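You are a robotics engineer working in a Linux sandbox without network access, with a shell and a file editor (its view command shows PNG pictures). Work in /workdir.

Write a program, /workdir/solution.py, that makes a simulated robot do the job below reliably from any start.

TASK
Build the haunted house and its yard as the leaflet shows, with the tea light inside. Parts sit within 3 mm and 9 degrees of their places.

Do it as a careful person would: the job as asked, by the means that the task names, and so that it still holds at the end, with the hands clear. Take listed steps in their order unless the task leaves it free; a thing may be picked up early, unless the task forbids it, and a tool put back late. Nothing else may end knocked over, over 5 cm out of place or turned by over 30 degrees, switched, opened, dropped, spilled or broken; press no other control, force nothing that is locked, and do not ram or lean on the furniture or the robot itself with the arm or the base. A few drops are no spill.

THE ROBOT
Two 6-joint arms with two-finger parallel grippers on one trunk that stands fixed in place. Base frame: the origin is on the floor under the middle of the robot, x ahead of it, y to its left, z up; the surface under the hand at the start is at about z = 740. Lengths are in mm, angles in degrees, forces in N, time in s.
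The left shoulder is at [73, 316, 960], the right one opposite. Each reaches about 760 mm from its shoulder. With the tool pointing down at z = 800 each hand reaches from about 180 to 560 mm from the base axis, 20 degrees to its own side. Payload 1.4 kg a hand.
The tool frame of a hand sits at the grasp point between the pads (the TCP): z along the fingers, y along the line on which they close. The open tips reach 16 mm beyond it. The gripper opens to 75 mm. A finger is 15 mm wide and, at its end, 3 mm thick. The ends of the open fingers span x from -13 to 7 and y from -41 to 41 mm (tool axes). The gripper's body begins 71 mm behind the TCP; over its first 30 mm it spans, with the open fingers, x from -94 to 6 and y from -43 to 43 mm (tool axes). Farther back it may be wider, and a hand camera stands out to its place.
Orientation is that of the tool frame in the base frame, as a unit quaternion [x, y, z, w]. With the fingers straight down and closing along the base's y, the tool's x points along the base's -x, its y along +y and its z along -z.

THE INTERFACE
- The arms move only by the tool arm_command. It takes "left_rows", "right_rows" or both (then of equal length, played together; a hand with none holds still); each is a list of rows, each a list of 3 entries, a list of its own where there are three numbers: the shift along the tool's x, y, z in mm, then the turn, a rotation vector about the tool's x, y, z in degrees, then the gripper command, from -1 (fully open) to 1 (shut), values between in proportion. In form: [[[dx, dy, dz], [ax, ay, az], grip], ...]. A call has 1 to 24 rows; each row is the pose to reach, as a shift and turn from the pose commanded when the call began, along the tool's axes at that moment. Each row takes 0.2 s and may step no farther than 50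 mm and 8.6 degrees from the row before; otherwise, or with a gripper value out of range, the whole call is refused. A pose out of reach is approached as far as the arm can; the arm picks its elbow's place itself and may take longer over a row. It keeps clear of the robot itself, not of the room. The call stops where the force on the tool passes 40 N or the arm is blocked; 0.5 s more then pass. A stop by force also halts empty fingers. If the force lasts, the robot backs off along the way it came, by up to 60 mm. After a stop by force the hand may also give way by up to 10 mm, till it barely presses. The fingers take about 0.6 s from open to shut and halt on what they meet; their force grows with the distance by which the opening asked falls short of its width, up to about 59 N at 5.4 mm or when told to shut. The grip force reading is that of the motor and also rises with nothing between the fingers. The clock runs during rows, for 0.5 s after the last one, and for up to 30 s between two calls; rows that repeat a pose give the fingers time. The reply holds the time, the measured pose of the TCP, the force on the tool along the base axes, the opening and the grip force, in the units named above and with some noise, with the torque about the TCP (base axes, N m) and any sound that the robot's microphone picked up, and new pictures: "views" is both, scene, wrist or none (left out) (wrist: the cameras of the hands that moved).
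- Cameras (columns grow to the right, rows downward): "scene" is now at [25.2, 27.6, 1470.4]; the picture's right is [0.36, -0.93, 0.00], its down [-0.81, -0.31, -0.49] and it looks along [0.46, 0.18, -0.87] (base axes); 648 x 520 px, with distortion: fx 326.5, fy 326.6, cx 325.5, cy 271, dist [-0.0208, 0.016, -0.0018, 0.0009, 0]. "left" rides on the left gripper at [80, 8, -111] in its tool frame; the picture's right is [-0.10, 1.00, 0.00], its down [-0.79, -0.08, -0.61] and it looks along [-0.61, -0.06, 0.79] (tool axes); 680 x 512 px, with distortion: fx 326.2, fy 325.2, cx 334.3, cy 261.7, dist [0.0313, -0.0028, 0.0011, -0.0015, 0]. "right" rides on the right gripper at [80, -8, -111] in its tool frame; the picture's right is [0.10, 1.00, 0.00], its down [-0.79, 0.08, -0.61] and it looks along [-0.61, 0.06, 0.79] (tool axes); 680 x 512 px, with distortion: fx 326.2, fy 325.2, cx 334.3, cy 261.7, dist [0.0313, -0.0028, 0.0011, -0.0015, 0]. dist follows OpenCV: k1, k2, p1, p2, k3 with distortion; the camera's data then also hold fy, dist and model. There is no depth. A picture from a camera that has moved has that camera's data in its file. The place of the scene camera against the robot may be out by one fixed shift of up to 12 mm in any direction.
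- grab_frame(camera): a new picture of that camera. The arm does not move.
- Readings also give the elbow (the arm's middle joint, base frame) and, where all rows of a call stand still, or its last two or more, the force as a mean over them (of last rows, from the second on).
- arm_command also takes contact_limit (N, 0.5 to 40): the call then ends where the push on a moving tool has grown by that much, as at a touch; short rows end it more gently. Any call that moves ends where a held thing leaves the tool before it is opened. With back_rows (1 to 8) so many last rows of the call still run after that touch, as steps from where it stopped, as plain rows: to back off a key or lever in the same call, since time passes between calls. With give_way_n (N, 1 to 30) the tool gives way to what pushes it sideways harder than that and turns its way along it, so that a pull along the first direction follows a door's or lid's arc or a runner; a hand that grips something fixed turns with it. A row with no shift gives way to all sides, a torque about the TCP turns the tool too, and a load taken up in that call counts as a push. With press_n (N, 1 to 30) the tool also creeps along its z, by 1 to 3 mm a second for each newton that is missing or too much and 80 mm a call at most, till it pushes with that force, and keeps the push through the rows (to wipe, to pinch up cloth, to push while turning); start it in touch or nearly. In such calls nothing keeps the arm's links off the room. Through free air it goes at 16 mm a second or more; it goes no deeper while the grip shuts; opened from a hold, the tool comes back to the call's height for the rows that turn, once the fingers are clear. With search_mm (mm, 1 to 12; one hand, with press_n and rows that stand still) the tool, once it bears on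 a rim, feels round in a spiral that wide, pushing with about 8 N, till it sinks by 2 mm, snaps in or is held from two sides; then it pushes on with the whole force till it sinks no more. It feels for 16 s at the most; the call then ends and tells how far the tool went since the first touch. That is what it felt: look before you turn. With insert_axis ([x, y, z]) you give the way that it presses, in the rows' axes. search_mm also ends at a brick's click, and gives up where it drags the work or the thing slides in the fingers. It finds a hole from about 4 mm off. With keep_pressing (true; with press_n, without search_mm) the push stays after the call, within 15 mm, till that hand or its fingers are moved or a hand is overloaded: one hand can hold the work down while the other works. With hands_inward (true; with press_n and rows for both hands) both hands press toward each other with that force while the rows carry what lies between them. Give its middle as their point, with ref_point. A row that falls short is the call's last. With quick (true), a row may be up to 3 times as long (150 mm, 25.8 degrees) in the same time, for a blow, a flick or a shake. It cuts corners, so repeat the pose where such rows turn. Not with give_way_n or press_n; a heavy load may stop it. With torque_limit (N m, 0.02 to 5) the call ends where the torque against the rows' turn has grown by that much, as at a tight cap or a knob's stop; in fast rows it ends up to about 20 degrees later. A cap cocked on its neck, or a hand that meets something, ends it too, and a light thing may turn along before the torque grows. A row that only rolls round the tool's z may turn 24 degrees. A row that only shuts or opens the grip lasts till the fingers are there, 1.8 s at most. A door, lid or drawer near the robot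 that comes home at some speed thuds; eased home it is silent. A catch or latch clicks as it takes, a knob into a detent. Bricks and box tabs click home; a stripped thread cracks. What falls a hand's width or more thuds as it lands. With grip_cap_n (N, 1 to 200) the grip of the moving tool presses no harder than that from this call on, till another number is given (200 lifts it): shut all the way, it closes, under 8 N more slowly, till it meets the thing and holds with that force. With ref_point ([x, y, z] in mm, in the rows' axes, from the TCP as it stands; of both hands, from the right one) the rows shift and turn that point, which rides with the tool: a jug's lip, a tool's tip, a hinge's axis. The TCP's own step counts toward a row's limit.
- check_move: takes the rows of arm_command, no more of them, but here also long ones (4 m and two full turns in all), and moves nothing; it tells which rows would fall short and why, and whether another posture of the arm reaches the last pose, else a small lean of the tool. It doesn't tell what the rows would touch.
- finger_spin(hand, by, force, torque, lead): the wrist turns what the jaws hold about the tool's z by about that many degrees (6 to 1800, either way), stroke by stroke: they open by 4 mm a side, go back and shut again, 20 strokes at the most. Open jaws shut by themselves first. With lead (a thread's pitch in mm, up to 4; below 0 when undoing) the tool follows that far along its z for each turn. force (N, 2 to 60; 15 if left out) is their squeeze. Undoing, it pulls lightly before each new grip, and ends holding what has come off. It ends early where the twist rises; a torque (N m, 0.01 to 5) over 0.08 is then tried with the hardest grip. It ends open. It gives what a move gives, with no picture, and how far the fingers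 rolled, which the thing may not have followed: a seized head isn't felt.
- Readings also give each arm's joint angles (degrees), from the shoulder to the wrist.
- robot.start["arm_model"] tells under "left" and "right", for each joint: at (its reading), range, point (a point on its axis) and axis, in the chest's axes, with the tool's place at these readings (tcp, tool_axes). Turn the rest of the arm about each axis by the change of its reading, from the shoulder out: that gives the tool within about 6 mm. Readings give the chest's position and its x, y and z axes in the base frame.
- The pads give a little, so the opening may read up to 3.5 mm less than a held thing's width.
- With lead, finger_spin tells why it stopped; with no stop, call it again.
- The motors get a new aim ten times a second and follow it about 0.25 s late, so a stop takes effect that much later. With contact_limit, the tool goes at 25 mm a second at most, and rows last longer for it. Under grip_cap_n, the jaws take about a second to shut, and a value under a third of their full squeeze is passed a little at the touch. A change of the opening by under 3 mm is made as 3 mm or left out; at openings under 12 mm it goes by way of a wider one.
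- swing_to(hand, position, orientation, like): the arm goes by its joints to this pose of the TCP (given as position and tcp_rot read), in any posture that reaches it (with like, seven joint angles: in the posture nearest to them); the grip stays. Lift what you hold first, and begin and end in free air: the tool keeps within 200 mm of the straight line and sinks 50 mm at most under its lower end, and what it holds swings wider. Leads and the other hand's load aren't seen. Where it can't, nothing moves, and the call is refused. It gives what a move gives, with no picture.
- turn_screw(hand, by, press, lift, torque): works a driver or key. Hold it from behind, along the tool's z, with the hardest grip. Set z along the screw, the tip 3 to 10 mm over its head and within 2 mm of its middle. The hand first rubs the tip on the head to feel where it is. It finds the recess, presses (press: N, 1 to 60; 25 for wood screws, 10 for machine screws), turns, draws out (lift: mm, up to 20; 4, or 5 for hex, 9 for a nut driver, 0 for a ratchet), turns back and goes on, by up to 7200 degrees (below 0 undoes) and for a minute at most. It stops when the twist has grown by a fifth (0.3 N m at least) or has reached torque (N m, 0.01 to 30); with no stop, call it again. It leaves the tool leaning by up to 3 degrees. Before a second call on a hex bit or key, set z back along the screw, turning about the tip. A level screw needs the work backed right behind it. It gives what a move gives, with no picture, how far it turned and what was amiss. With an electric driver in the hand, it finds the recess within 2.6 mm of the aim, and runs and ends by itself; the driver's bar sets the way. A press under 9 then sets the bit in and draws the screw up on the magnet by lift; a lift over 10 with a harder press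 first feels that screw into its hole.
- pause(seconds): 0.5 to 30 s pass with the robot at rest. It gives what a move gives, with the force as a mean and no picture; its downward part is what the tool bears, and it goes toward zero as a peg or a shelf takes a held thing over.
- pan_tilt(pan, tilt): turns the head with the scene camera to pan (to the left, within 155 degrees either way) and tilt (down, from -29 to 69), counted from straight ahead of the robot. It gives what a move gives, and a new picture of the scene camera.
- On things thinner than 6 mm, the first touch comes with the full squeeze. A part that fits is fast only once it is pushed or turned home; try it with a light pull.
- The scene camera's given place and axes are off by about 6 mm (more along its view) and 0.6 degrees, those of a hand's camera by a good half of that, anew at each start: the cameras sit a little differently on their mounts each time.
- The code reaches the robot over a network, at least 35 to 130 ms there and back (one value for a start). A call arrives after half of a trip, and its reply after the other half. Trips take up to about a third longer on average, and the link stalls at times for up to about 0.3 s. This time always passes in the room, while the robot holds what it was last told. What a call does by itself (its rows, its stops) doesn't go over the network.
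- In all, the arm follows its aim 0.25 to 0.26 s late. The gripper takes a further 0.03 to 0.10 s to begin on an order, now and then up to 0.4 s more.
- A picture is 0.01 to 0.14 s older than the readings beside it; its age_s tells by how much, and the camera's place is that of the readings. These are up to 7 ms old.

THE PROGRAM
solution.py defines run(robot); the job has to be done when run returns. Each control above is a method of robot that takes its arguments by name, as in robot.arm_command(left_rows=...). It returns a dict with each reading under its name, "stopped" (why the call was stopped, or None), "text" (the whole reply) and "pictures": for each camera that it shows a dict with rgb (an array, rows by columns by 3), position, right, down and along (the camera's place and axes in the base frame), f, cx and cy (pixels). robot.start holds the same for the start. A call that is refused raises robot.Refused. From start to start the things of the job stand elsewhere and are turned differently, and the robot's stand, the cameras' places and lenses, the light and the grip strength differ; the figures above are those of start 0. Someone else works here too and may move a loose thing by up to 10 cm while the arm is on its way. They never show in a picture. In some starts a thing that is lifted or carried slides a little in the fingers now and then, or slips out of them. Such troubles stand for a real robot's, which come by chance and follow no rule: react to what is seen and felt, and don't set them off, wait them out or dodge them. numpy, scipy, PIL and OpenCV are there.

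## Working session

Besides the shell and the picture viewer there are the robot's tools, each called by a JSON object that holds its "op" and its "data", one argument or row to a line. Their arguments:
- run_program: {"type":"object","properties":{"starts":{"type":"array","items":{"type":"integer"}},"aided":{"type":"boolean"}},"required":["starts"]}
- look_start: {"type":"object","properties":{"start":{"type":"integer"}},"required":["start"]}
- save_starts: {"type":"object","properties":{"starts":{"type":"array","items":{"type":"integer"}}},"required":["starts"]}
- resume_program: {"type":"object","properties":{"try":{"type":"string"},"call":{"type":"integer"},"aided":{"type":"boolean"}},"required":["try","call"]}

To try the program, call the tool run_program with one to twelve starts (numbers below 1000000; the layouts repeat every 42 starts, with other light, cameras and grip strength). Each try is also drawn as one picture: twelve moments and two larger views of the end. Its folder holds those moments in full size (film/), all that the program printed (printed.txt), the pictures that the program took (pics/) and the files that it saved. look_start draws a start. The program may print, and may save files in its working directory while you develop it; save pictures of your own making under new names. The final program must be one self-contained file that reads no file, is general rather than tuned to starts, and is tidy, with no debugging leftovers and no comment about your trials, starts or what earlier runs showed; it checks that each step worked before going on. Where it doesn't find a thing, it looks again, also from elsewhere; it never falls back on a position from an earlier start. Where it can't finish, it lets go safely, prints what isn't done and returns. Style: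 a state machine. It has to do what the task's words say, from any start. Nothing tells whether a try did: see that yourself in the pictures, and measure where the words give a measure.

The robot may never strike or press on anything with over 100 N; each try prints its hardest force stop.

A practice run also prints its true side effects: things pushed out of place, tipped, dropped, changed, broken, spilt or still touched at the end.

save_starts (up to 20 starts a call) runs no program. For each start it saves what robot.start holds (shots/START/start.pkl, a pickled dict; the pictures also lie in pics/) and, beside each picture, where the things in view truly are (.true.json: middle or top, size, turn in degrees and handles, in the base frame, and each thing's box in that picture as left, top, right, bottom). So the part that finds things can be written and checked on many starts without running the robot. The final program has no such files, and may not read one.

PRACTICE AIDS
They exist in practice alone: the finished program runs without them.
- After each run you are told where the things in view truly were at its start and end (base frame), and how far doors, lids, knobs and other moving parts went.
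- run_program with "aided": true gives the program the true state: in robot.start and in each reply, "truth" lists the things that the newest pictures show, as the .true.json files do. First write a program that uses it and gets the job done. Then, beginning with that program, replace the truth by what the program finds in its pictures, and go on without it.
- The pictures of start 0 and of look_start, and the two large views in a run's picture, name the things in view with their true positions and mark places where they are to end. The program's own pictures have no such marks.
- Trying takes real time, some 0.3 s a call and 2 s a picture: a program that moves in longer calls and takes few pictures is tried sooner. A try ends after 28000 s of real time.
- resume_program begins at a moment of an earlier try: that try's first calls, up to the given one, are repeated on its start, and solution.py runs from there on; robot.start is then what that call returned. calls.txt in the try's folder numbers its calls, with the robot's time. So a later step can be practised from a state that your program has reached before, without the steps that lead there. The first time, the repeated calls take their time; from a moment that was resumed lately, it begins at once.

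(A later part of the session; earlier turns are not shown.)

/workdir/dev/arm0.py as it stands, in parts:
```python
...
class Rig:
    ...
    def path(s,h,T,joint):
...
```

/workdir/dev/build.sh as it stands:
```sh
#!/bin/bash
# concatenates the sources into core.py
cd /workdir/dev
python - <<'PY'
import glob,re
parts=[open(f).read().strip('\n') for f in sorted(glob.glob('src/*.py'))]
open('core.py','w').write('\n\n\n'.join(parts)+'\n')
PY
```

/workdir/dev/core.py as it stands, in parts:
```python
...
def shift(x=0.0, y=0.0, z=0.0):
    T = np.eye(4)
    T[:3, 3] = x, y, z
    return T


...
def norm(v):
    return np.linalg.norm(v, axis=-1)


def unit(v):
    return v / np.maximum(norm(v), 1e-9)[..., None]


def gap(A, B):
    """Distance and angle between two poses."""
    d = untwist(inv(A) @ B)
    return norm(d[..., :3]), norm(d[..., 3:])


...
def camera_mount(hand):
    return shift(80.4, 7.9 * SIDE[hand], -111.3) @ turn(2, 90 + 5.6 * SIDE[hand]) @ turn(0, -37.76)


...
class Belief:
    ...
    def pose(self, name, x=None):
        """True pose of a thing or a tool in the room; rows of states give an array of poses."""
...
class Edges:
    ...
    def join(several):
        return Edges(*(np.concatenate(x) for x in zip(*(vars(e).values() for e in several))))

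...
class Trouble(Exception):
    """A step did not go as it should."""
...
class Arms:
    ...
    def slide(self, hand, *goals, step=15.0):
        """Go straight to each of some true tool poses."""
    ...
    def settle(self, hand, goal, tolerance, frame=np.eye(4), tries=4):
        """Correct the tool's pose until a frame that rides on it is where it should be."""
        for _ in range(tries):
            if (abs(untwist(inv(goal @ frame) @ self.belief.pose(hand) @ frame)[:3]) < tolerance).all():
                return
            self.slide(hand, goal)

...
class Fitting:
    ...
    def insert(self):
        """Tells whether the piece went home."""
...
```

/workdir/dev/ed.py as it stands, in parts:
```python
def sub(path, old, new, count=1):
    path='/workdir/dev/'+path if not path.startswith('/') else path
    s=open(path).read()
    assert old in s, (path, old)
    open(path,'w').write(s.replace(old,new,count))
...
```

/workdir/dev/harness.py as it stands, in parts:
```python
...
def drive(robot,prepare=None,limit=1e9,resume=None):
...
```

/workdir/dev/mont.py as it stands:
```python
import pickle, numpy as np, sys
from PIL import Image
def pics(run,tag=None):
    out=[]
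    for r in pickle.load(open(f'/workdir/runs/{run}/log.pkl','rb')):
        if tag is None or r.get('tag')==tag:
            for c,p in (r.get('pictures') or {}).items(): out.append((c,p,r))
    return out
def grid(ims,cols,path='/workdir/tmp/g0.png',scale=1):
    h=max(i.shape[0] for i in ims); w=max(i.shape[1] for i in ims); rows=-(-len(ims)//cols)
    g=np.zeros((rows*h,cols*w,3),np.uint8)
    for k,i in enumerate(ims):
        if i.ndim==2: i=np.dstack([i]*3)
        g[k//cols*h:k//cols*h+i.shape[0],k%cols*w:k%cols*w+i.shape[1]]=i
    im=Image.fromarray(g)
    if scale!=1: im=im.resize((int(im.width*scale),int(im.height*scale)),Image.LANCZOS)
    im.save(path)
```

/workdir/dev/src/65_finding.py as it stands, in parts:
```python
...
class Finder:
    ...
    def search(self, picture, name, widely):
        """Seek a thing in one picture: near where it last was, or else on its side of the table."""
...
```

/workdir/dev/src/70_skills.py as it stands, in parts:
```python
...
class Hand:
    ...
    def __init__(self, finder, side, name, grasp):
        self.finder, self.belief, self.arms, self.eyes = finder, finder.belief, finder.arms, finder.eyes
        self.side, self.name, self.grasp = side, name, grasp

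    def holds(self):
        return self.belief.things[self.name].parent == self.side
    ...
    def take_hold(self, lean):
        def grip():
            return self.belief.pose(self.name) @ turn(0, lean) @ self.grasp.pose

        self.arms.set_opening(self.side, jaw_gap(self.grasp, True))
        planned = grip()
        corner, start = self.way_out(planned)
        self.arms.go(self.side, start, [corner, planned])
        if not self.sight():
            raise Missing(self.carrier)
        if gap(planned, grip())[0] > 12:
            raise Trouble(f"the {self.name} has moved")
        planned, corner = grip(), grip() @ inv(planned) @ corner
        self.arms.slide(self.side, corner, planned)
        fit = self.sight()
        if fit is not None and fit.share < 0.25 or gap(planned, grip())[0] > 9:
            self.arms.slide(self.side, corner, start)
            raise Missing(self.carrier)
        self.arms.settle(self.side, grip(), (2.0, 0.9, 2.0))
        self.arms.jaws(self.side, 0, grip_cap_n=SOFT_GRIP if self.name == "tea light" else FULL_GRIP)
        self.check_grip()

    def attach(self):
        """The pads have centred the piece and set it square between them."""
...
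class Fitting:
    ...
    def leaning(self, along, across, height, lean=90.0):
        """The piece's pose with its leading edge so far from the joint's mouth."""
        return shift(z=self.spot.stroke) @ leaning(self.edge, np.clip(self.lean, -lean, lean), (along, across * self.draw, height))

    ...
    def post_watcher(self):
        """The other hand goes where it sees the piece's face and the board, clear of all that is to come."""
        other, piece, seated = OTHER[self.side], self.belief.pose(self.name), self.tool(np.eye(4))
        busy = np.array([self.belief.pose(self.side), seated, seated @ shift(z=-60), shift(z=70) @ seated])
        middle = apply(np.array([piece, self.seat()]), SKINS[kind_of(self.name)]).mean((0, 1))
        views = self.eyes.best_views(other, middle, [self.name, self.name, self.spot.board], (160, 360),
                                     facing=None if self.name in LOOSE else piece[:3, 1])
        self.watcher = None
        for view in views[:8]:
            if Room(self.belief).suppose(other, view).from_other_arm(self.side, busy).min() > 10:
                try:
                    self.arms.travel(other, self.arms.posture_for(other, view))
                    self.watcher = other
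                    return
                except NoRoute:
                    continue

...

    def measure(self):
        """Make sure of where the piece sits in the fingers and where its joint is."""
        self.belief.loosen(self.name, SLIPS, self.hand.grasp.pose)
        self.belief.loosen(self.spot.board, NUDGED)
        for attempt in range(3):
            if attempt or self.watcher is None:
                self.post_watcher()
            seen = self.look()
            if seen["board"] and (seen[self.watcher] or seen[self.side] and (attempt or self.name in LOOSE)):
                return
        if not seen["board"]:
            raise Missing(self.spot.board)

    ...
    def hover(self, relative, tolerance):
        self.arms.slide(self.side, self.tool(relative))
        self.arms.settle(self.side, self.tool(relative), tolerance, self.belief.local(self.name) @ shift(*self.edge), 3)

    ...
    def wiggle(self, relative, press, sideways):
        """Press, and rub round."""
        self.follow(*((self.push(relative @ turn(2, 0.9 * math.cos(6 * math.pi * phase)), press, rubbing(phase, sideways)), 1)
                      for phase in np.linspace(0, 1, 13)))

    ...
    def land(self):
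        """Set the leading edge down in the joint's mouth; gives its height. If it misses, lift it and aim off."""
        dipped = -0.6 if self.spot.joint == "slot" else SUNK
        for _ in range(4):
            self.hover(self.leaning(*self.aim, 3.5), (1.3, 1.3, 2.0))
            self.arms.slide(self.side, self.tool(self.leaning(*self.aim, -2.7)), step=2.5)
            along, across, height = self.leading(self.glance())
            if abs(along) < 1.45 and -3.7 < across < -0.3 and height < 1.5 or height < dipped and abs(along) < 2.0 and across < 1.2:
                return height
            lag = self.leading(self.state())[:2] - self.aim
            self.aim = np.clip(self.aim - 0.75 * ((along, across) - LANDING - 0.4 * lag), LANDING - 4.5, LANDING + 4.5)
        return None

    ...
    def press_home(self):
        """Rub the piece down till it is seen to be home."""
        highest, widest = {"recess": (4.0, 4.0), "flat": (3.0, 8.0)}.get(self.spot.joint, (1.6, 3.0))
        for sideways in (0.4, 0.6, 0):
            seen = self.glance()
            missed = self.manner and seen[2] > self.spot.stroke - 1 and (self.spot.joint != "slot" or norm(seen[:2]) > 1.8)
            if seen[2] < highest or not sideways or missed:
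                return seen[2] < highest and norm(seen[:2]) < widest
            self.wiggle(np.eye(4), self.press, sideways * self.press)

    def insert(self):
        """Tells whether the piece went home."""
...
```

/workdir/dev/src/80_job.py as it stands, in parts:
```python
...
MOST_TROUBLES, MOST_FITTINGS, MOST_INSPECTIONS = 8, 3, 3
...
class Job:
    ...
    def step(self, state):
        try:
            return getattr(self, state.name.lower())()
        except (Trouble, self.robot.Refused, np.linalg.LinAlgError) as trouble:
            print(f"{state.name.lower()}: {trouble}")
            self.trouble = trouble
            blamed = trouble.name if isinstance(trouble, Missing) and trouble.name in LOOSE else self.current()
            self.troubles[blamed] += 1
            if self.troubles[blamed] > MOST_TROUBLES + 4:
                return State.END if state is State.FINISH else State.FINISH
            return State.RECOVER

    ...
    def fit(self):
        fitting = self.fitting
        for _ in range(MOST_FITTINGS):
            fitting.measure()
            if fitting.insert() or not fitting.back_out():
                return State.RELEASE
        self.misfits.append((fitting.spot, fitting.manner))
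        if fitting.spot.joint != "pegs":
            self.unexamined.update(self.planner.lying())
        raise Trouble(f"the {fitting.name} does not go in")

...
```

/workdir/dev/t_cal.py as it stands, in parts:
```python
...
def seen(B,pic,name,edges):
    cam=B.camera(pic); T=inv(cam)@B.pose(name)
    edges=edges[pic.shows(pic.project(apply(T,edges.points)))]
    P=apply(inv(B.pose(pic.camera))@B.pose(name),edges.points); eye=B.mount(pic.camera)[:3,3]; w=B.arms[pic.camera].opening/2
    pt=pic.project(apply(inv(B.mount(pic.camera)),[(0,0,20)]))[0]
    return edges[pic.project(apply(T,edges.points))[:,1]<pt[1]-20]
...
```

```bash
cd /workdir/dev; ./lg 031_start429 112 150 -mfF | cut -c1-175; ./lg 031_start422 40 60 -m | cut -c1-175
```

```text
194#112 l follow<rightx12 w 3.1 F [-4.2 2.8 3.0] state [-0.4 1.2 -0.7 -0.8 0.4 0.2] edge [-0.4 1.2 -8.4]
194#114 r base: ok sh 0.79 am 242 su 0 d [-0.0 -0.1 -0.0 -0.0 -0.0 0.0]
194#114 l base: ok sh 0.83 am 627 su 1 d [-1.1 -0.7 -0.1 -0.3 0.2 0.2]
194#114 r right wall: ok sh 0.86 am 228 su 1 d [-0.7 0.6 0.2 0.2 0.2 0.2]
194#114 l right wall: ok sh 0.82 am 171 su 1 d [0.2 -0.3 0.0 -0.2 -0.0 -0.1]
194#114 GLANCE press_home right wall aim [0.0 -2.0] read [-0.4 1.2 -8.4] seen [-0.2 0.2 -8.0] state [-0.2 0.2 -0.3 -1.0 0.3 0.1]
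194#114 INSERT right wall left slot manner 1 OK 10s
194#114 RELEASE right wall cpu 43
196#115 l relax<let_gox2 w 3.1 F [1.1 -1.4 -0.8]
198#116 l jaws<let_gox2 w 13.2 F [2.0 -1.3 0.2]
200#117 l slide<withdrawx8 w 13.2 F [6.1 -3.9 -1.7]
200#117 CHECK right wall cpu 43
200#118 r base: ok sh 0.78 am 280 su 0 d [-0.0 0.1 0.0 0.0 0.0 -0.0]
200#118 r right wall: ok sh 0.82 am 263 su 0 d [0.1 0.5 -0.3 -0.1 0.2 0.0]
200#118 offset right wall [0.7 0.3]
200#118 r right wall: ok sh 0.79 am 254 su 1 d [0.1 0.2 -0.1 -0.0 0.1 0.1]
200#118 EXAMINE window gable cpu 43
200#119 strayed [] of ['left roof board', 'right roof board']
200#119 PLAN window gable cpu 43
200#119 hop window gable left grasp 7 cost 7.3 to place
200#119 PICK window gable cpu 44
207#120 l travel<gox21 w 21.1 F [-1.1 0.3 0.7]
207#121 l left rack: ok sh 0.89 am 721 su 15 d [0.8 -1.8 1.4 -0.6 -0.2 -0.3]
207#121 l window gable: ok sh 0.63 am 126 su 0 d [0.1 -0.2 -0.2 -0.1 -0.0 -0.1]
209#122 l slide<take_holdx7 w 21.1 F [5.8 2.2 7.2]
209#123 l fingers: NO sh 0.48 am 41 su 0 d [0.0 -0.0 -0.0 -0.0 0.0 0.0]
209#123 l left rack: ok sh 0.77 am 415 su 10 d [-1.0 1.0 0.7 0.1 0.2 0.1]
209#123 l window gable: ok sh 0.91 am 170 su 3 d [-0.1 0.2 -0.0 -0.1 -0.0 0.1]
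211#124 l slide<settlex3 w 21.1 F [-6.8 0.0 7.8]
212#125 l slide<settlex3 w 21.1 F [-2.9 0.7 5.7]
213#126 l slide<settlex3 w 21.1 F [-8.9 -1.1 6.8]
214#127 l slide<settlex3 w 21.1 F [8.0 3.5 6.9]
216#128 l jaws<take_holdx2 w 0.0 F [-1.7 0.4 8.3]
216#128 PRINT pick: the window gable is not between the fingers
216#128 RECOVER window gable cpu 45
216#129 l relax<let_gox2 w 0.0 F [-8.7 -1.1 0.4]
218#130 l jaws<let_gox2 w 13.9 F [-3.2 -0.3 -0.1]
220#131 l slide<withdrawx6 w 13.9 F [-5.3 -1.1 0.1]
220#131 CALIBRATE window gable cpu 45
220#131 EXAMINE window gable cpu 45
220#132 strayed [] of ['left roof board', 'right roof board']
220#132 PLAN window gable cpu 45
220#132 hop window gable left grasp 12 cost 6.6 to stop base [70.0 -96.0]
220#132 PICK window gable cpu 46
228#134 l travel<gox27 w 21.1 F [-1.5 0.0 -0.8]
228#135 l fingers: NO sh 0.33 am 29 su 0 d [0.0 -0.0 -0.0 -0.0 -0.0 0.0]
228#135 l left rack: ok sh 0.64 am 392 su 2 d [-0.4 0.4 0.0 -0.0 0.0 -0.1]
228#135 l window gable: NO sh 0.46 am 117 su 1 d [-0.0 0.3 0.0 0.0 0.0 -0.0]
231#136 l slide<take_holdx7 w 21.1 F [-2.4 0.8 0.9]
231#137 l fingers: NO sh 0.30 am 26 su 0 d [-0.0 0.0 0.0 0.0 -0.0 0.0]
231#137 l left rack: ok sh 0.51 am 332 su 1 d [0.1 0.3 -0.4 0.0 -0.0 -0.0]
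231#137 l window gable: NO sh 0.34 am 103 su 0 d [0.1 0.1 0.1 -0.0 -0.0 -0.0]
233#138 l jaws<take_holdx2 w 3.4 F [4.1 0.6 1.7]
234#139 l slide<risex5 w 3.4 F [-9.7 2.4 -2.1]
234#139 drawn window gable True
234#139 CARRY window gable cpu 48
237#140 r travel<parkx11 w 47.0 F [2.6 0.3 0.4]
242#141 l travel<gox20 w 3.4 F [1.2 -2.3 1.3]
242#141 FIT window gable cpu 48
248#142 r travel<post_watcherx20 w 47.0 F [-1.5 1.3 1.1]
248#143 r base: ok sh 0.76 am 488 su 6 d [1.7 -2.5 -1.7 -0.2 -0.1 0.0]
248#143 r window gable: ok sh 0.99 am 232 su 8 d [1.1 -1.8 -1.2 0.0 0.5 -0.1]
248#144 l base: ok sh 0.82 am 247 su 7 d [-2.2 -0.1 0.6 0.1 0.2 0.3]
248#144 l window gable: ok sh 0.87 am 188 su 1 d [-0.2 -0.2 -0.3 -0.1 -0.1 -0.1]
250#145 l slide<hoverx2 w 3.4 F [1.3 -1.6 1.7] state [-1.2 -0.4 10.0 15.6 0.4 0.0] edge [-1.2 0.3 1.8]
251#146 l slide<settlex2 w 3.4 F [1.7 -3.3 -0.1] state [-1.6 -0.2 9.3 15.7 0.3 -0.2] edge [-1.6 0.2 1.1]
252#147 l slide<settlex2 w 3.4 F [-1.1 1.3 -1.7] state [-0.9 0.7 10.1 15.7 0.2 0.0] edge [-0.9 -0.8 1.8]
253#148 l slide<settlex2 w 3.4 F [3.3 -6.9 -0.9] state [-0.5 1.3 10.5 15.8 0.1 0.1] edge [-0.5 -1.3 2.3]
254#149 l slide<landx4 w 3.4 F [-1.4 -0.7 2.1] state [-1.2 2.1 8.0 15.9 0.2 0.2] edge [-1.2 -2.1 -0.3]
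95#41 GLANCE press_home tea light aim [0.0 -0.0] read [0.4 -0.1 0.6] seen [1.4 1.4 0.5] state [1.4 1.4 0.5 0.5 0.1 0.0]
95#41 INSERT tea light right flat manner 0 OK 4s
95#41 RELEASE tea light cpu 32
97#42 r relax<let_gox2 w 36.1
99#43 r jaws<let_gox2 w 47.1
101#44 r slide<withdrawx6 w 47.1
101#44 CHECK tea light cpu 32
101#44 EXAMINE tea light cpu 32
101#45 strayed [] of ['left roof board', 'right roof board']
105#46 r travel<parkx14 w 47.1
109#47 l travel<gox18 w 75.0
109#48 PLAN tea light cpu 34
109#48 hop tea light left grasp 26 cost 3.5 to place
109#48 PICK tea light cpu 37
118#49 l travel<gox11 w 55.0
118#50 PRINT pick: a pose is out of the left arm's reach
118#50 RECOVER tea light cpu 38
121#51 r travel<parkx8 w 47.1
124#52 l travel<parkx15 w 55.0
124#52 CALIBRATE tea light cpu 38
124#52 EXAMINE tea light cpu 38
124#53 strayed [] of ['left roof board', 'right roof board', 'tea light']
124#53 PLAN tea light cpu 39
124#53 hop tea light left grasp 24 cost 3.4 to place
124#53 PICK tea light cpu 41
132#54 l travel<gox16 w 55.0
134#56 l slide<take_holdx6 w 55.0
135#58 l slide<settlex2 w 55.0
138#59 l jaws<take_holdx2 w 35.9
139#60 l slide<risex4 w 35.9
139#60 drawn tea light True
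139#60 CARRY tea light cpu 42
```

```bash
cd /workdir/dev; ./lg 031_start429 119 132 -mflF | cut -c1-175; python3 show.py 031_start429 121 123 132 135
```

```text
200#119 strayed [] of ['left roof board', 'right roof board']
200#119 PLAN window gable cpu 43
200#119 hop window gable left grasp 7 cost 7.3 to place
200#119 PICK window gable cpu 44
207#120 l travel<gox21 lag [-0.7 1.1 -3.9] w 21.1 F [-1.1 0.3 0.7]
207#121 l left rack: ok sh 0.89 am 721 su 15 d [0.8 -1.8 1.4 -0.6 -0.2 -0.3]
207#121 l window gable: ok sh 0.63 am 126 su 0 d [0.1 -0.2 -0.2 -0.1 -0.0 -0.1]
209#122 l slide<take_holdx7 lag [-5.8 -6.4 -19.2] w 21.1 F [5.8 2.2 7.2]
209#123 l fingers: NO sh 0.48 am 41 su 0 d [0.0 -0.0 -0.0 -0.0 0.0 0.0]
209#123 l left rack: ok sh 0.77 am 415 su 10 d [-1.0 1.0 0.7 0.1 0.2 0.1]
209#123 l window gable: ok sh 0.91 am 170 su 3 d [-0.1 0.2 -0.0 -0.1 -0.0 0.1]
211#124 l slide<settlex3 lag [-7.5 -5.7 -25.2] w 21.1 F [-6.8 0.0 7.8]
212#125 l slide<settlex3 lag [-6.9 -4.0 -24.3] w 21.1 F [-2.9 0.7 5.7]
213#126 l slide<settlex3 lag [-6.5 -3.2 -24.3] w 21.1 F [-8.9 -1.1 6.8]
214#127 l slide<settlex3 lag [-8.7 -2.9 -26.6] w 21.1 F [8.0 3.5 6.9]
216#128 l jaws<take_holdx2 lag [-6.3 -2.4 -26.3] w 0.0 F [-1.7 0.4 8.3]
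216#128 PRINT pick: the window gable is not between the fingers
216#128 RECOVER window gable cpu 45
216#129 l relax<let_gox2 lag [0.7 -0.1 -1.4] w 0.0 F [-8.7 -1.1 0.4]
218#130 l jaws<let_gox2 lag [1.0 -0.9 -3.1] w 13.9 F [-3.2 -0.3 -0.1]
220#131 l slide<withdrawx6 lag [0.2 1.0 -1.0] w 13.9 F [-5.3 -1.1 0.1]
220#131 CALIBRATE window gable cpu 45
220#131 EXAMINE window gable cpu 45
220#132 strayed [] of ['left roof board', 'right roof board']
220#132 PLAN window gable cpu 45
220#132 hop window gable left grasp 12 cost 6.6 to stop base [70.0 -96.0]
220#132 PICK window gable cpu 46
```

View /workdir/tmp/g0.png

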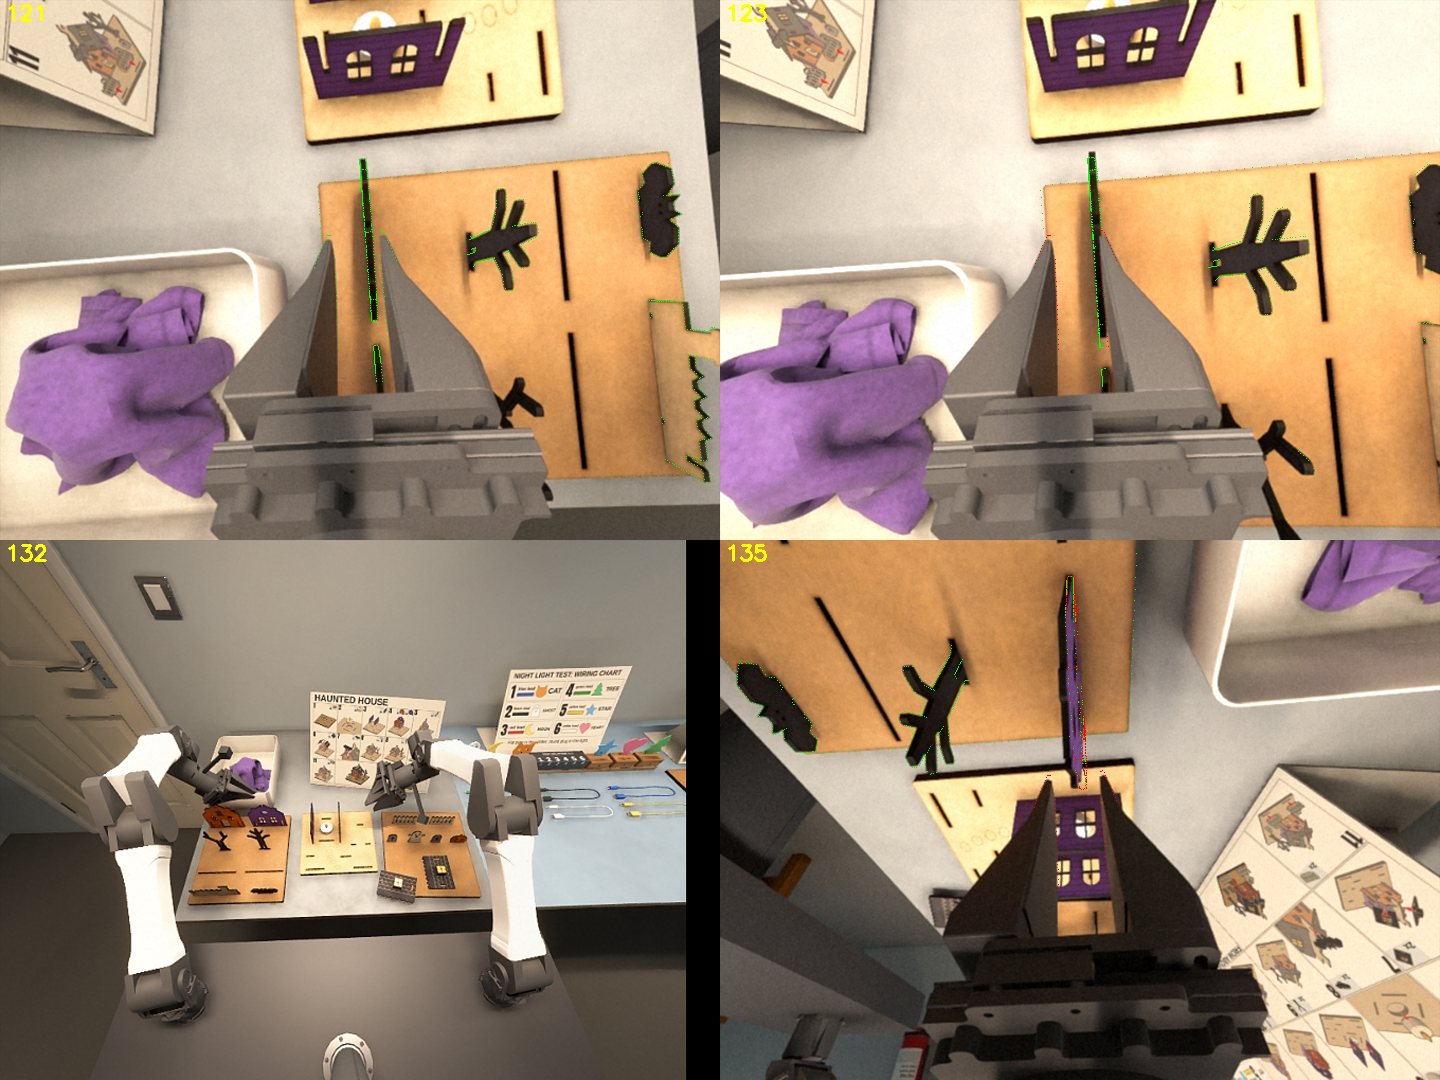

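```bash
cd /workdir/dev; python3 - <<'E'
import glob,re,numpy as np
L=[]
for f in sorted(glob.glob('/workdir/runs/0[23][0-9]_*/log.txt')):
    if f.split('/')[-2]<'025': continue
    name=None
    for l in open(f):
        m=re.search(r'  hop (.*?) (left|right) grasp',l)
        if m: name=m.group(1)
        m=re.search(r'#(\d+) .* jaws<take_hold rows \d+ lag \[(.*?)\] w (\S+)',l)
        if m: v=np.array(m.group(2).split(),float); L.append((np.linalg.norm(v),f.split('/')[-2],m.group(1),name,v,m.group(3)))
L.sort(key=lambda e:-e[0]); print(len(L))
for e in L[:15]: print(e)
E
cat src/65_finding.py
```

```text
993
(np.float64(27.150322281696766), '031_start429', '128', 'window gable', array([ -6.3,  -2.4, -26.3]), '0.0')
(np.float64(6.0116553460756545), '030_start347', '640', 'right fence', array([-1.3, -0.9, -5.8]), '3.3')
(np.float64(6.000833275471), '030_start372', '498', 'right gravestone', array([1.8, 1.9, 5.4]), '3.2')
(np.float64(5.964059020499377), '026_start312', '614', 'right fence', array([-1.5, -1.4, -5.6]), '3.4')
(np.float64(5.806031346797914), '026_start299', '680', 'right fence', array([1.1, 2.1, 5.3]), '3.0')
(np.float64(5.7870545184921145), '031_start422', '144', 'window gable', array([-0.6,  0.8, -5.7]), '3.3')
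(np.float64(5.770615218501403), '026_start305', '704', 'left fence', array([-1.1,  2. , -5.3]), '3.2')
(np.float64(5.60357029044876), '025_start236', '329', 'forked tree', array([0.8, 2.4, 5. ]), '3.2')
(np.float64(5.539855593785816), '026_start316', '452', 'pumpkin', array([-1.6, -0.2, -5.3]), '3.0')
(np.float64(5.431390245600108), '026_start312', '62', None, array([-0.5, -0.3, -5.4]), '58.7')
(np.float64(5.431390245600108), '026_start325', '652', 'right fence', array([-1.5, -1.5, -5. ]), '3.2')
(np.float64(5.374941860150675), '026_start299', '378', 'tall tree', array([-0.8,  1.1, -5.2]), '3.5')
(np.float64(5.36842621258782), '031_start430', '523', 'left fence', array([0.4, 2.9, 4.5]), '3.1')
(np.float64(5.337602458033007), '026_start297', '219', 'window gable', array([ 1.6, -1.7,  4.8]), '3.3')
(np.float64(5.24785670536077), '026_start327', '131', 'window gable', array([-0.7,  0.1, -5.2]), '3.2')
# --------------------------------------------------------------------------
# Finding the things
# --------------------------------------------------------------------------

TABLE = np.array([(200, -560), (700, 600)])
NOWHERE = shift(z=-500)
IN_SLOT = [0.5, 0.2, 0.2, 0.5, 0.2, 0.2]
LOOSE_IN_PLACE = np.array([1.5, 1.5, 2.5, 3, 2.5, 2])
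BOARD_MOVES, LOOSE_MOVES = [8, 8, 0, 0, 0, 4], [6, 6, 2, 3, 3, 7]


@dataclass
class Search:
    """How a thing is sought in a picture from afar."""
    side: tuple  # the range of y where it is sought first
    yaws: range
    candidates: int
    spread: list
    alike: tuple = (np.eye(4),)  # poses in which it looks much the same


RACK_YAWS, ROOF_ALIKE = range(-114, -65, 6), (np.eye(4), flat(9, 0, 0, 180))
SEARCHES = {
    "base": Search((-200, 300), range(0, 360, 8), 2, [8, 8, 0.1, 0.05, 0.05, 4], tuple(turn(2, [0, 90, 180, 270]))),
    "left rack": Search((100, 560), RACK_YAWS, 3, [8, 8, 0.1, 0.05, 0.05, 4]),
    "right rack": Search((-480, 0), RACK_YAWS, 3, [8, 8, 0.1, 0.05, 0.05, 4]),
    "left roof board": Search((-480, 100), range(0, 180, 12), 4, [5, 5, 3, 4, 4, 7], ROOF_ALIKE),
    "right roof board": Search((-480, 100), range(0, 180, 12), 4, [5, 5, 3, 4, 4, 7], ROOF_ALIKE),
    "tea light": Search((-520, 100), range(1), 6, [4, 4, 5, 6, 6, 0]),
}


class Missing(Trouble):
    """A thing is not where it was."""

    def __init__(self, name):
        super().__init__(f"the {name} is not where it was")
        self.name = name


class Finder:
    def __init__(self, robot, belief, arms, eyes):
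        self.robot, self.belief, self.arms, self.eyes = robot, belief, arms, eyes
        for name in SEARCHES:
            belief.put(name, None, NOWHERE, [0] * 6)
        for name, spot in STOCK.items():
            belief.put(name, spot.board, spot.place, IN_SLOT)
        belief.keep_out = [(np.eye(4), np.array([(200, -900, 0), (1200, 900, 885.0)]))]
        self.behind, self.front = None, None

    def search(self, picture, name, widely):
        """Seek a thing in one picture: near where it last was, or else on its side of the table."""
        search, last = SEARCHES[name], self.belief.pose(name)
        area, yaws = np.c_[TABLE[:, 0], search.side], search.yaws
        if widely:
            area, yaws = TABLE, range(0, 360, yaws.step) if len(yaws) > 1 else yaws
        elif last[2, 3] > 0:
            area = last[:2, 3] + [[-130], [130]]
            yaws = heading(last) + np.arange(-42, 43, 6) if name in RACKS else yaws
        poses = self.eyes.likely_poses(picture, name, area, TOP - 4 * (name == "tea light"), yaws, search.candidates, 40)
        others = np.array([self.belief.pose(other)[:3, 3] for other in LOOSE if other != name])
        poses = [pose @ alike for pose in poses for alike in search.alike
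                 if name in BOARDS or norm(others - pose[:3, 3]).min() > 45]
        return self.eyes.choose(picture, name, poses, search.spread)

    def overviews(self):
        """Pictures of the whole table: from the head with the arms out of its way, then from elsewhere."""
        self.arms.park_both()
        yield self.eyes.take("scene")
        for pan in (0, -25, 25):
            yield Picture("scene", self.robot.pan_tilt(pan=pan, tilt=58)["pictures"]["scene"])
        for hand in SIDE:
            self.arms.park(hand, np.array([15, 0, 80, 80, 90, 0.0]))
            yield self.eyes.take(hand)
            self.arms.park(hand)

    def survey(self, names):
        """Find things from afar; gives those that were not found."""
        for attempt, picture in enumerate(self.overviews()):
            for name in (name for name in BOARDS if name not in names):
                self.eyes.find(picture, name, BOARD_MOVES)
            names = [name for name in names if not self.search(picture, name, attempt > 0)]
            if not names:
                break
        if not set(names) & set(BOARDS):
            self.fence_in()
        return names

    def fence_in(self):
        """Keep the arms high wherever other things may stand: behind the boards and beside the kit."""
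        corners = {name: footprint(name, self.belief.pose(name)) for name in SEARCHES if self.belief.pose(name)[2, 3] > 0}
        if self.behind is None:
            x = np.mean([self.belief.pose(rack)[0, 3] for rack in RACKS])
            self.front = min(corners[rack][:, 0].min() for rack in RACKS)
            foot = max(x + 185, corners["base"][:, 0].max() + 35)
            self.behind = [(self.belief.pose("left rack"), np.array([(-200, 170, -50), (170, 500, 115.0)])),
                           (shift(foot, 0, TABLE_Z) @ turn(1, 25), np.array([(0, -1200, 0), (600, 1200, 330.0)]))]
        across = np.concatenate(list(corners.values()))[:, 1]
        self.belief.keep_out = self.behind + [(np.eye(4), np.array([(200, low, 0), (1200, high, 860.0)])) for low, high in (
            (across.max() + 120, 1200), (-1200, across.min() - 120))]

    def view(self, hand, views):
        """Take a picture from the first of some tool poses that the hand can get to."""
        for tool in views[:5]:
            try:
                self.arms.go(hand, tool)
                return self.eyes.take(hand)
            except NoRoute:
                continue
        return None

    def boards_in(self, picture, without=None):
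        return {name: self.eyes.find(picture, name, BOARD_MOVES, without=without) for name in BOARDS}

    def calibrate(self, hand, wanted=4):
        """Learn an arm's errors from pictures of its fingers and of the base in unlike postures."""
        used, good = [self.belief.arms[hand].joints], 0
        for _ in range(wanted + 3):
            tools, _, postures = self.eyes.viewpoints(hand, self.belief.pose("base")[:3, 3], (250, 340), elevations=(42, 90))
            unlike = np.min([norm((postures - q) * (0.5, 1, 1, 1, 1, 0.5)) for q in used], 0)
            tools = tools[np.argsort(abs(unlike - 60) + norm(postures - used[-1]) / 8)[:100]]
            picture = self.view(hand, tools[Room(self.belief).clearance(hand, tools, alone=True, rough=True) > 27])
            if picture is None:
                continue
            used.append(self.belief.arms[hand].joints)
            if good < 2:
                self.eyes.fingers(picture)
            good += bool(self.boards_in(picture)["base"])
            if good == wanted:
                return
        raise Missing("base")

    def strayed(self, names):
        """Those of some loose things that the head's camera should see where they were, and does not."""
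        picture, before = self.eyes.take("scene"), self.belief.P.copy()
        for name in names:
            self.belief.loosen(name, [2, 2, 1, 0, 0, 2])
        fits = {name: self.eyes.thing(picture, name) for name in names}
        self.belief.P = before
        return {name for name, fit in fits.items() if fit is not None and fit.share < 0.45}

    def close_views(self, name, count, distances=(170, 250), elevations=(45, 90)):
        """Pictures of a thing from nearby, by the nearer hand first."""
        middle = apply(self.belief.pose(name), SKINS[kind_of(name)]).mean(0)
        for hand in sorted(SIDE, key=lambda hand: -SIDE[hand] * middle[1]):
            for _ in range(count):
                picture = self.view(hand, self.eyes.best_views(hand, middle, [name], distances, elevations, alone=True))
                if picture is not None:
                    yield picture

    def examine(self, name):
        """A close look at a loose thing, which may lie either way round, and aslant on a board's edge."""
        search, last = SEARCHES[name], self.belief.pose(name)
        level = [flat(*last[:2, 3], TOP + 0.5, heading(last)) @ alike for alike in search.alike]
        aslant = [pose @ shift(z=10) @ turn(2, way) @ turn(0, 20) @ turn(2, -way) @ shift(z=-10)
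                  for pose in level for way in range(0, 360, 60)]
        lower = [shift(z=-BOARD) @ pose for pose in level]
        for picture in self.close_views(name, 2):
            self.boards_in(picture)
            spread = np.multiply(search.spread, (1, 1, 1.5, 1.2, 1.2, 1))
            fit = (self.eyes.choose(picture, name, level, spread, 0.75)
                   or self.eyes.choose(picture, name, level + lower + aslant, spread, 0.6))
            if fit:
                pose = self.belief.pose(name)
                support = min((TABLE_Z, TOP), key=lambda z: abs(z - pose[2, 3]))
                if tilt_of(pose) < 6 and abs(pose[2, 3] - support) < 5:
                    self.belief.put(name, None, flat(*pose[:2, 3], support, heading(pose)), np.multiply(spread, 0.3))
                    self.eyes.find(picture, name)
                return
        raise Missing(name)

    def offset(self, picture, name):
        """How far a piece is seen from the place it was put in, as distance and angle; None if the picture cannot tell."""
        belief = self.belief
        if not self.eyes.find(picture, belief.things[name].parent, BOARD_MOVES, without=name):
            return None
        before = belief.x.copy(), belief.P.copy()
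        belief.loosen(name, LOOSE_IN_PLACE * (1, 1, 1, 1, 1, name != "tea light"))
        fit = self.eyes.find(picture, name)
        middle = shift(*SKINS[kind_of(name)].mean(0))
        offset, doubt = gap(belief.things[name].nominal @ middle, belief.local(name) @ middle), belief.spread(name)[2]
        belief.x, belief.P = before
        if fit:
            return offset if doubt < 1.4 else None
        return None if fit is None or fit.share > 0.35 else (math.inf, math.inf)

    def sits(self, picture, name):
        """Whether a piece is seen in the place it was put in; None if the picture cannot tell."""
        offset = self.offset(picture, name)
        return offset and bool(offset[0] < 2.9 and offset[1] < 6)

    def confirm(self, name, cameras=()):
        """Whether a piece sits where it was put; None if no picture can tell.

        It is looked at from where the hands are and, if need be, from elsewhere.
        """
        against = 0
        for picture in itertools.chain(map(self.eyes.take, cameras), self.close_views(name, 2, (170, 300), (20, 70))):
            sits = self.sits(picture, name)
            if sits:
                self.eyes.find(picture, name)
                return True
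            against += sits is not None
            if against > 2:
                break
        return False if against else None

    def displaced(self, names):
        """Those of the pieces on the base that are seen to be out of their places."""
        verdicts = {name: set() for name in names}
        for picture in self.close_views("base", 1, (230, 320), (30, 60)):
            for name in (name for name in names if True not in verdicts[name]):
                verdicts[name].add(self.sits(picture, name))
        return [name for name in names if verdicts[name] - {None} == {False} and self.confirm(name) is False]
```

```bash
cd /workdir/dev; python3 - <<'E'
import glob,re,numpy as np
for f in sorted(glob.glob('/workdir/runs/0[23][0-9]_*/log.txt')):
    if f.split('/')[-2]<'026': continue
    seq=[]
    for l in open(f):
        m=re.search(r'#(\d+) +GLANCE press_home (.*?) aim .* read \[(.*?)\] seen .* state \[(.*?)\]',l)
        if m: seq.append((m.group(1),np.array(m.group(4).split(),float)[:3]))
        m=re.search(r'INSERT (.*) (left|right) (\w+) manner (\S+) (\w+)',l)
        if m:
            if len(seq)>1 or (seq and m.group(5)=='FAIL'): print(f.split('/')[-2],seq[0][0],m.group(1),m.group(3),m.group(5),' -> '.join(' '.join(f'{x:.1f}' for x in s) for _,s in seq))
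            seq=[]
E
```

```text
026_start296 230 left roof board pegs FAIL 2.3 2.3 7.0
026_start305 288 right roof board flat FAIL 2.9 0.1 10.6 -> 4.6 -1.3 10.6 -> 5.1 -1.4 10.5
026_start305 302 right roof board flat FAIL 3.9 -2.2 6.2 -> -1.7 -1.8 7.8 -> 3.7 -1.4 6.1
026_start305 316 right roof board flat FAIL -1.5 -0.2 5.2 -> -0.1 -0.8 4.7 -> 0.7 -0.1 4.8
026_start305 332 right roof board flat FAIL -6.1 1.7 4.5 -> -4.9 -0.4 4.1 -> -5.2 -1.3 3.8
026_start308 559 left wall slot FAIL 0.6 0.2 3.8 -> 0.6 0.2 4.0 -> 0.5 0.1 4.0
026_start308 586 left wall slot FAIL 0.7 0.2 4.0 -> 0.6 0.2 3.7 -> 0.7 0.2 3.7
026_start308 607 left wall slot FAIL 0.3 0.1 4.2 -> 0.5 0.2 3.9 -> 0.8 0.3 3.7
026_start308 629 left wall slot FAIL 0.8 0.2 4.1 -> 0.8 0.2 3.8 -> 0.8 0.2 3.8
026_start308 686 left wall slot FAIL 0.4 0.2 3.7 -> 0.5 0.1 3.8 -> 0.5 0.1 3.8
026_start308 707 left wall slot FAIL 0.4 0.1 3.9 -> 0.5 0.1 3.9 -> 0.6 0.2 3.8
026_start308 729 left wall slot FAIL 0.3 0.2 3.7 -> 0.5 0.2 3.9 -> 0.5 0.1 3.8
026_start308 759 left wall slot FAIL 0.6 0.2 4.1 -> 0.6 0.1 3.7 -> 0.6 0.1 3.6
026_start308 780 left wall slot FAIL 0.2 0.1 4.3 -> 0.3 0.2 3.7 -> 0.6 0.1 3.7
026_start308 800 left wall slot FAIL 0.2 0.0 3.8 -> 0.1 -0.0 3.9 -> 0.6 0.1 3.6
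026_start325 138 right wall slot FAIL 0.5 -0.1 7.3 -> 0.1 -0.2 7.3 -> -0.2 -0.3 7.4
030_start336 494 pumpkin slot FAIL -0.1 0.2 6.8 -> -0.3 0.3 6.9 -> -0.3 0.6 6.8
030_start363 526 pumpkin slot FAIL -2.8 -1.8 6.6 -> -3.1 -1.4 7.0
030_start367 266 left roof board pegs FAIL 1.5 0.5 6.6
030_start367 293 left roof board pegs FAIL 0.6 0.8 6.4
030_start367 533 pumpkin slot FAIL 0.7 -0.8 6.5 -> 1.0 -0.9 6.3 -> 0.7 -0.9 6.3
030_start367 555 pumpkin slot FAIL 0.9 -1.0 5.8 -> -0.2 -0.5 6.0 -> 0.1 -0.2 5.8
030_start377 545 ghost slot OK -0.8 -1.0 7.8 -> 0.1 0.1 8.1 -> 0.2 -0.2 0.4
031_start423 664 ghost slot FAIL 0.3 -1.2 7.9 -> 0.7 -0.6 8.0 -> 1.0 1.7 8.3
031_start424 583 left fence slot FAIL -0.3 -0.2 2.1 -> 0.2 -0.1 2.1 -> -0.2 -0.1 2.3
031_start426 275 right roof board pegs FAIL 1.8 -1.2 7.1
031_start430 265 right roof board pegs FAIL 0.5 -0.6 6.6
031_start432 531 ghost slot OK -0.5 -0.8 7.9 -> -0.1 -0.4 7.6 -> -0.7 -0.0 0.3
031_start435 515 ghost slot FAIL 1.2 0.0 7.8 -> 2.5 1.7 8.1
031_start435 533 ghost slot FAIL 0.8 0.7 7.5 -> 2.8 1.6 8.3
031_start435 552 ghost slot FAIL 1.2 0.8 7.7 -> 2.4 1.7 7.7
```

```bash
cd /workdir/dev; cat ed.py; python3 - <<'E'
from ed import *
p='src/70_skills.py'
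sub(p,'''        self.arms.settle(self.side, grip(), (2.0, 0.9, 2.0))
''','''        self.arms.settle(self.side, grip(), (2.0, 0.9, 2.0))
        if gap(self.belief.pose(self.side), grip())[0] > 10:
            self.arms.slide(self.side, corner, start)
            raise Trouble(f"the hand is held up at the {self.name}")
''')
sub(p,'''        self.side, self.name, self.grasp = side, name, grasp
''','''        self.side, self.name, self.grasp = side, name, grasp
        self.watched_from = []  # the directions from which the other hand has looked at the held piece
''')
sub(p,'''        """The other hand goes where it sees the piece's face and the board, clear of all that is to come."""
''','''        """The other hand goes where it sees the piece's face and the board from a new side, clear of all that is to come."""
        def direction(tool):
            return unit((tool @ camera_mount(other))[:3, 3] - middle)

''')
sub(p,'''        self.watcher = None
        for view in views[:8]:
''','''        views.sort(key=lambda view: any(direction(view) @ old > 0.96 for old in self.hand.watched_from))
        self.watcher = None
        for view in views[:8]:
''')
sub(p,'''                    self.watcher = other
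                    return
''','''                    self.watcher = other
                    self.hand.watched_from.append(direction(view))
                    return
''')
sub(p,'''    def measure(self):
        """Make sure of where the piece sits in the fingers and where its joint is."""
''','''    def measure(self, from_elsewhere):
        """Make sure of where the piece sits in the fingers and where its joint is."""
''')
sub(p,'''            if attempt or self.watcher is None:
''','''            if attempt or from_elsewhere or self.watcher is None:
''')
sub(p,'''        for _ in range(4):
            self.hover(self.leaning(*self.aim, 3.5), (1.3, 1.3, 2.0))
''','''        for highest in (1.5, 1.5, 2.5, 2.5):
            self.hover(self.leaning(*self.aim, 3.5), (1.3, 1.3, 2.0))
''')
sub(p,'''            if abs(along) < 1.45 and -3.7 < across < -0.3 and height < 1.5 or height < dipped and abs(along) < 2.0 and across < 1.2:
                return height
''','''            landed = abs(along) < 1.45 and -3.7 < across < -0.3 and height < highest
            if landed or height < dipped and abs(along) < 2.0 and across < 1.2:
                return height
''')
sub(p,'''            self.wiggle(np.eye(4), self.press, sideways * self.press)

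''','''            on_rim = self.spot.joint == "slot" and seen[2] > self.spot.stroke - 2.5
            self.wiggle(shift(*-0.7 * seen[:2], seen[2] - 3) if on_rim else np.eye(4), self.press, sideways * self.press)

''')
p='src/80_job.py'
sub(p,'''        for _ in range(MOST_FITTINGS):
            fitting.measure()
''','''        for attempt in range(MOST_FITTINGS):
            fitting.measure(from_elsewhere=attempt > 1)
''')
sub(p,'np.linalg.LinAlgError','ValueError')
E
./build.sh; ls ../runs/031_start435/ | head -80 | tr '\n' ' '; cat h_doubt.py | head -30
```

```text
def sub(path, old, new, count=1):
    path='/workdir/dev/'+path if not path.startswith('/') else path
    s=open(path).read()
    assert old in s, (path, old)
    open(path,'w').write(s.replace(old,new,count))
def cut(path, first, nxt, new):
    """replace from the line starting with `first` up to the one starting with `nxt`"""
    path='/workdir/dev/'+path if not path.startswith('/') else path
    s=open(path).read(); a=s.index(first); b=s.index(nxt,a+1) if nxt else len(s)
    open(path,'w').write(s[:a]+new+s[b:])
calls.pkl calls.txt ck_0026.pkl ck_0033.pkl ck_0051.pkl ck_0060.pkl ck_0080.pkl ck_0088.pkl ck_0108.pkl ck_0120.pkl ck_0158.pkl ck_0167.pkl ck_0193.pkl ck_0200.pkl ck_0216.pkl ck_0224.pkl ck_0248.pkl ck_0255.pkl ck_0275.pkl ck_0283.pkl ck_0299.pkl ck_0306.pkl ck_0325.pkl ck_0333.pkl ck_0351.pkl ck_0359.pkl ck_0380.pkl ck_0387.pkl ck_0406.pkl ck_0413.pkl ck_0432.pkl ck_0438.pkl ck_0458.pkl ck_0466.pkl ck_0489.pkl ck_0499.pkl ck_0557.pkl ck_0575.pkl ck_0586.pkl ck_0609.pkl ck_0618.pkl ck_0636.pkl film film.png fit_0003.pkl fit_0005.pkl fit_0007.pkl fit_0009.pkl fit_0011.pkl fit_0014.pkl fit_0016.pkl fit_0018.pkl fit_0020.pkl fit_0022.pkl fit_0024.pkl fit_0026.pkl fit_0028.pkl fit_0030.pkl fit_0036.pkl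 fit_0037.pkl fit_0041.pkl fit_0042.pkl fit_0044.pkl fit_0045.pkl fit_0049.pkl fit_0050.pkl fit_0054.pkl fit_0056.pkl fit_0064.pkl fit_0065.pkl fit_0068.pkl fit_0069.pkl fit_0071.pkl fit_0072.pkl fit_0074.pkl fit_0075.pkl fit_0079.pkl fit_0082.pkl fit_0084.pkl fit_0092.pkl START=('CARRY',)
def _offset(self,picture,name):
    belief=self.belief
    if not self.eyes.find(picture, belief.things[name].parent, BOARD_MOVES, without=name): print(name,picture.camera,'no board'); return None
    before = belief.x.copy(), belief.P.copy()
    belief.loosen(name, LOOSE_IN_PLACE * (1, 1, 1, 1, 1, name != "tea light"))
    fit = self.eyes.find(picture, name)
    middle = shift(*SKINS[kind_of(name)].mean(0))
    offset = gap(belief.things[name].nominal @ middle, belief.local(name) @ middle)
    print(NOW[1],name,picture.camera,'own' if picture.camera==JOB[0].hand.side else '',bool(fit),r1(offset),'spread',r1(belief.spread(name)),flush=True)
    belief.x, belief.P = before
    return offset if fit else None if fit is None or fit.share > 0.35 else (math.inf, math.inf)
Finder.offset=_offset
```

```bash
cd /workdir; cat > solution.py <<'E'
import sys; sys.path.insert(0,'/workdir/dev')
from harness import *
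def prep(J):
    J.hand.watched_from=[]
def run(robot):
    drive(robot, prep, 860, '/workdir/runs/031_start435/ck_0499.pkl')
E
sed -n 497,502p runs/031_start435/calls.txt
```

```text
497 817.8 s arm_command
498 819.3 s arm_command
499 819.4 s grab_frame
500 826.3 s arm_command
501 827.2 s arm_command
502 831.5 s arm_command
```

{"op": "resume_program", "data": {
  "try": "031_start435",
  "call": 499
}}

```text
start 435: the program ran to its end; ended at 920 s after 74 calls; force stops 0; side effects: none; picture: runs/032_start435/film.png
truly, at the start (base frame, mm): yard base middle [389.0, 51.0, 746.0], turned -88.0 degrees; side wall middle [382.0, 417.0, 783.0], turned -93.0 degrees; side wall middle [375.0, 281.0, 783.0], turned -93.0 degrees; window gable middle [535.0, 273.0, 805.0], turned -93.0 degrees; door gable middle [542.0, 409.0, 805.0], turned -93.0 degrees; chimney ridge middle [316.0, 407.0, 775.0], turned -93.0 degrees; bat cutout middle [310.0, 273.0, 765.0], turned -93.0 degrees; forked tree middle [456.0, 405.0, 800.0], turned -93.0 degrees; tall tree middle [450.0, 286.0, 805.0], turned -93.0 degrees; gravestone cutout middle [463.0, -115.0, 768.0], turned -90.0 degrees; gravestone cutout middle [463.0, -250.0, 768.0], turned -90.0 degrees; ghost cutout middle [463.0, -185.0, 777.0], turned -90.0 degrees; yard pumpkin middle [463.0, -318.0, 770.0], turned -90.0 degrees; picket fence middle [533.0, -160.0, 767.0], turned -90.0 degrees; picket fence middle [533.0, -280.0, 767.0], turned -90.0 degrees; roof board middle [377.0, -90.0, 763.0], turned -165.0 degrees
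truly, at the end (base frame, mm): yard base middle [387.0, 51.0, 746.0], turned -87.0 degrees; side wall middle [425.0, 130.0, 783.0], turned 3.0 degrees; side wall middle [429.0, 46.0, 783.0], turned 3.0 degrees; window gable middle [469.0, 90.0, 806.0], turned -87.0 degrees; door gable middle [385.0, 86.0, 806.0], turned -87.0 degrees; chimney ridge middle [418.0, 87.0, 875.0], turned 3.0 degrees; bat cutout middle [365.0, 85.0, 880.0], turned -90.0 degrees; forked tree middle [445.0, -21.0, 800.0], turned -87.0 degrees; tall tree middle [445.0, -21.0, 813.0], turned 3.0 degrees; gravestone cutout middle [371.0, 2.0, 768.0], turned -87.0 degrees; gravestone cutout middle [373.0, -42.0, 768.0], turned -88.0 degrees; ghost cutout middle [320.0, 133.0, 782.0], turned -88.0 degrees; yard pumpkin middle [330.0, 26.0, 770.0], turned -87.0 degrees; picket fence middle [532.0, -160.0, 767.0], turned -90.0 degrees; picket fence middle [533.0, -280.0, 767.0], turned -90.0 degrees; roof board middle [429.0, 47.0, 848.0], turned -87.0 degrees
905 fit: the ghost does not go in
920 Not done: ghost, left fence, right fence
```

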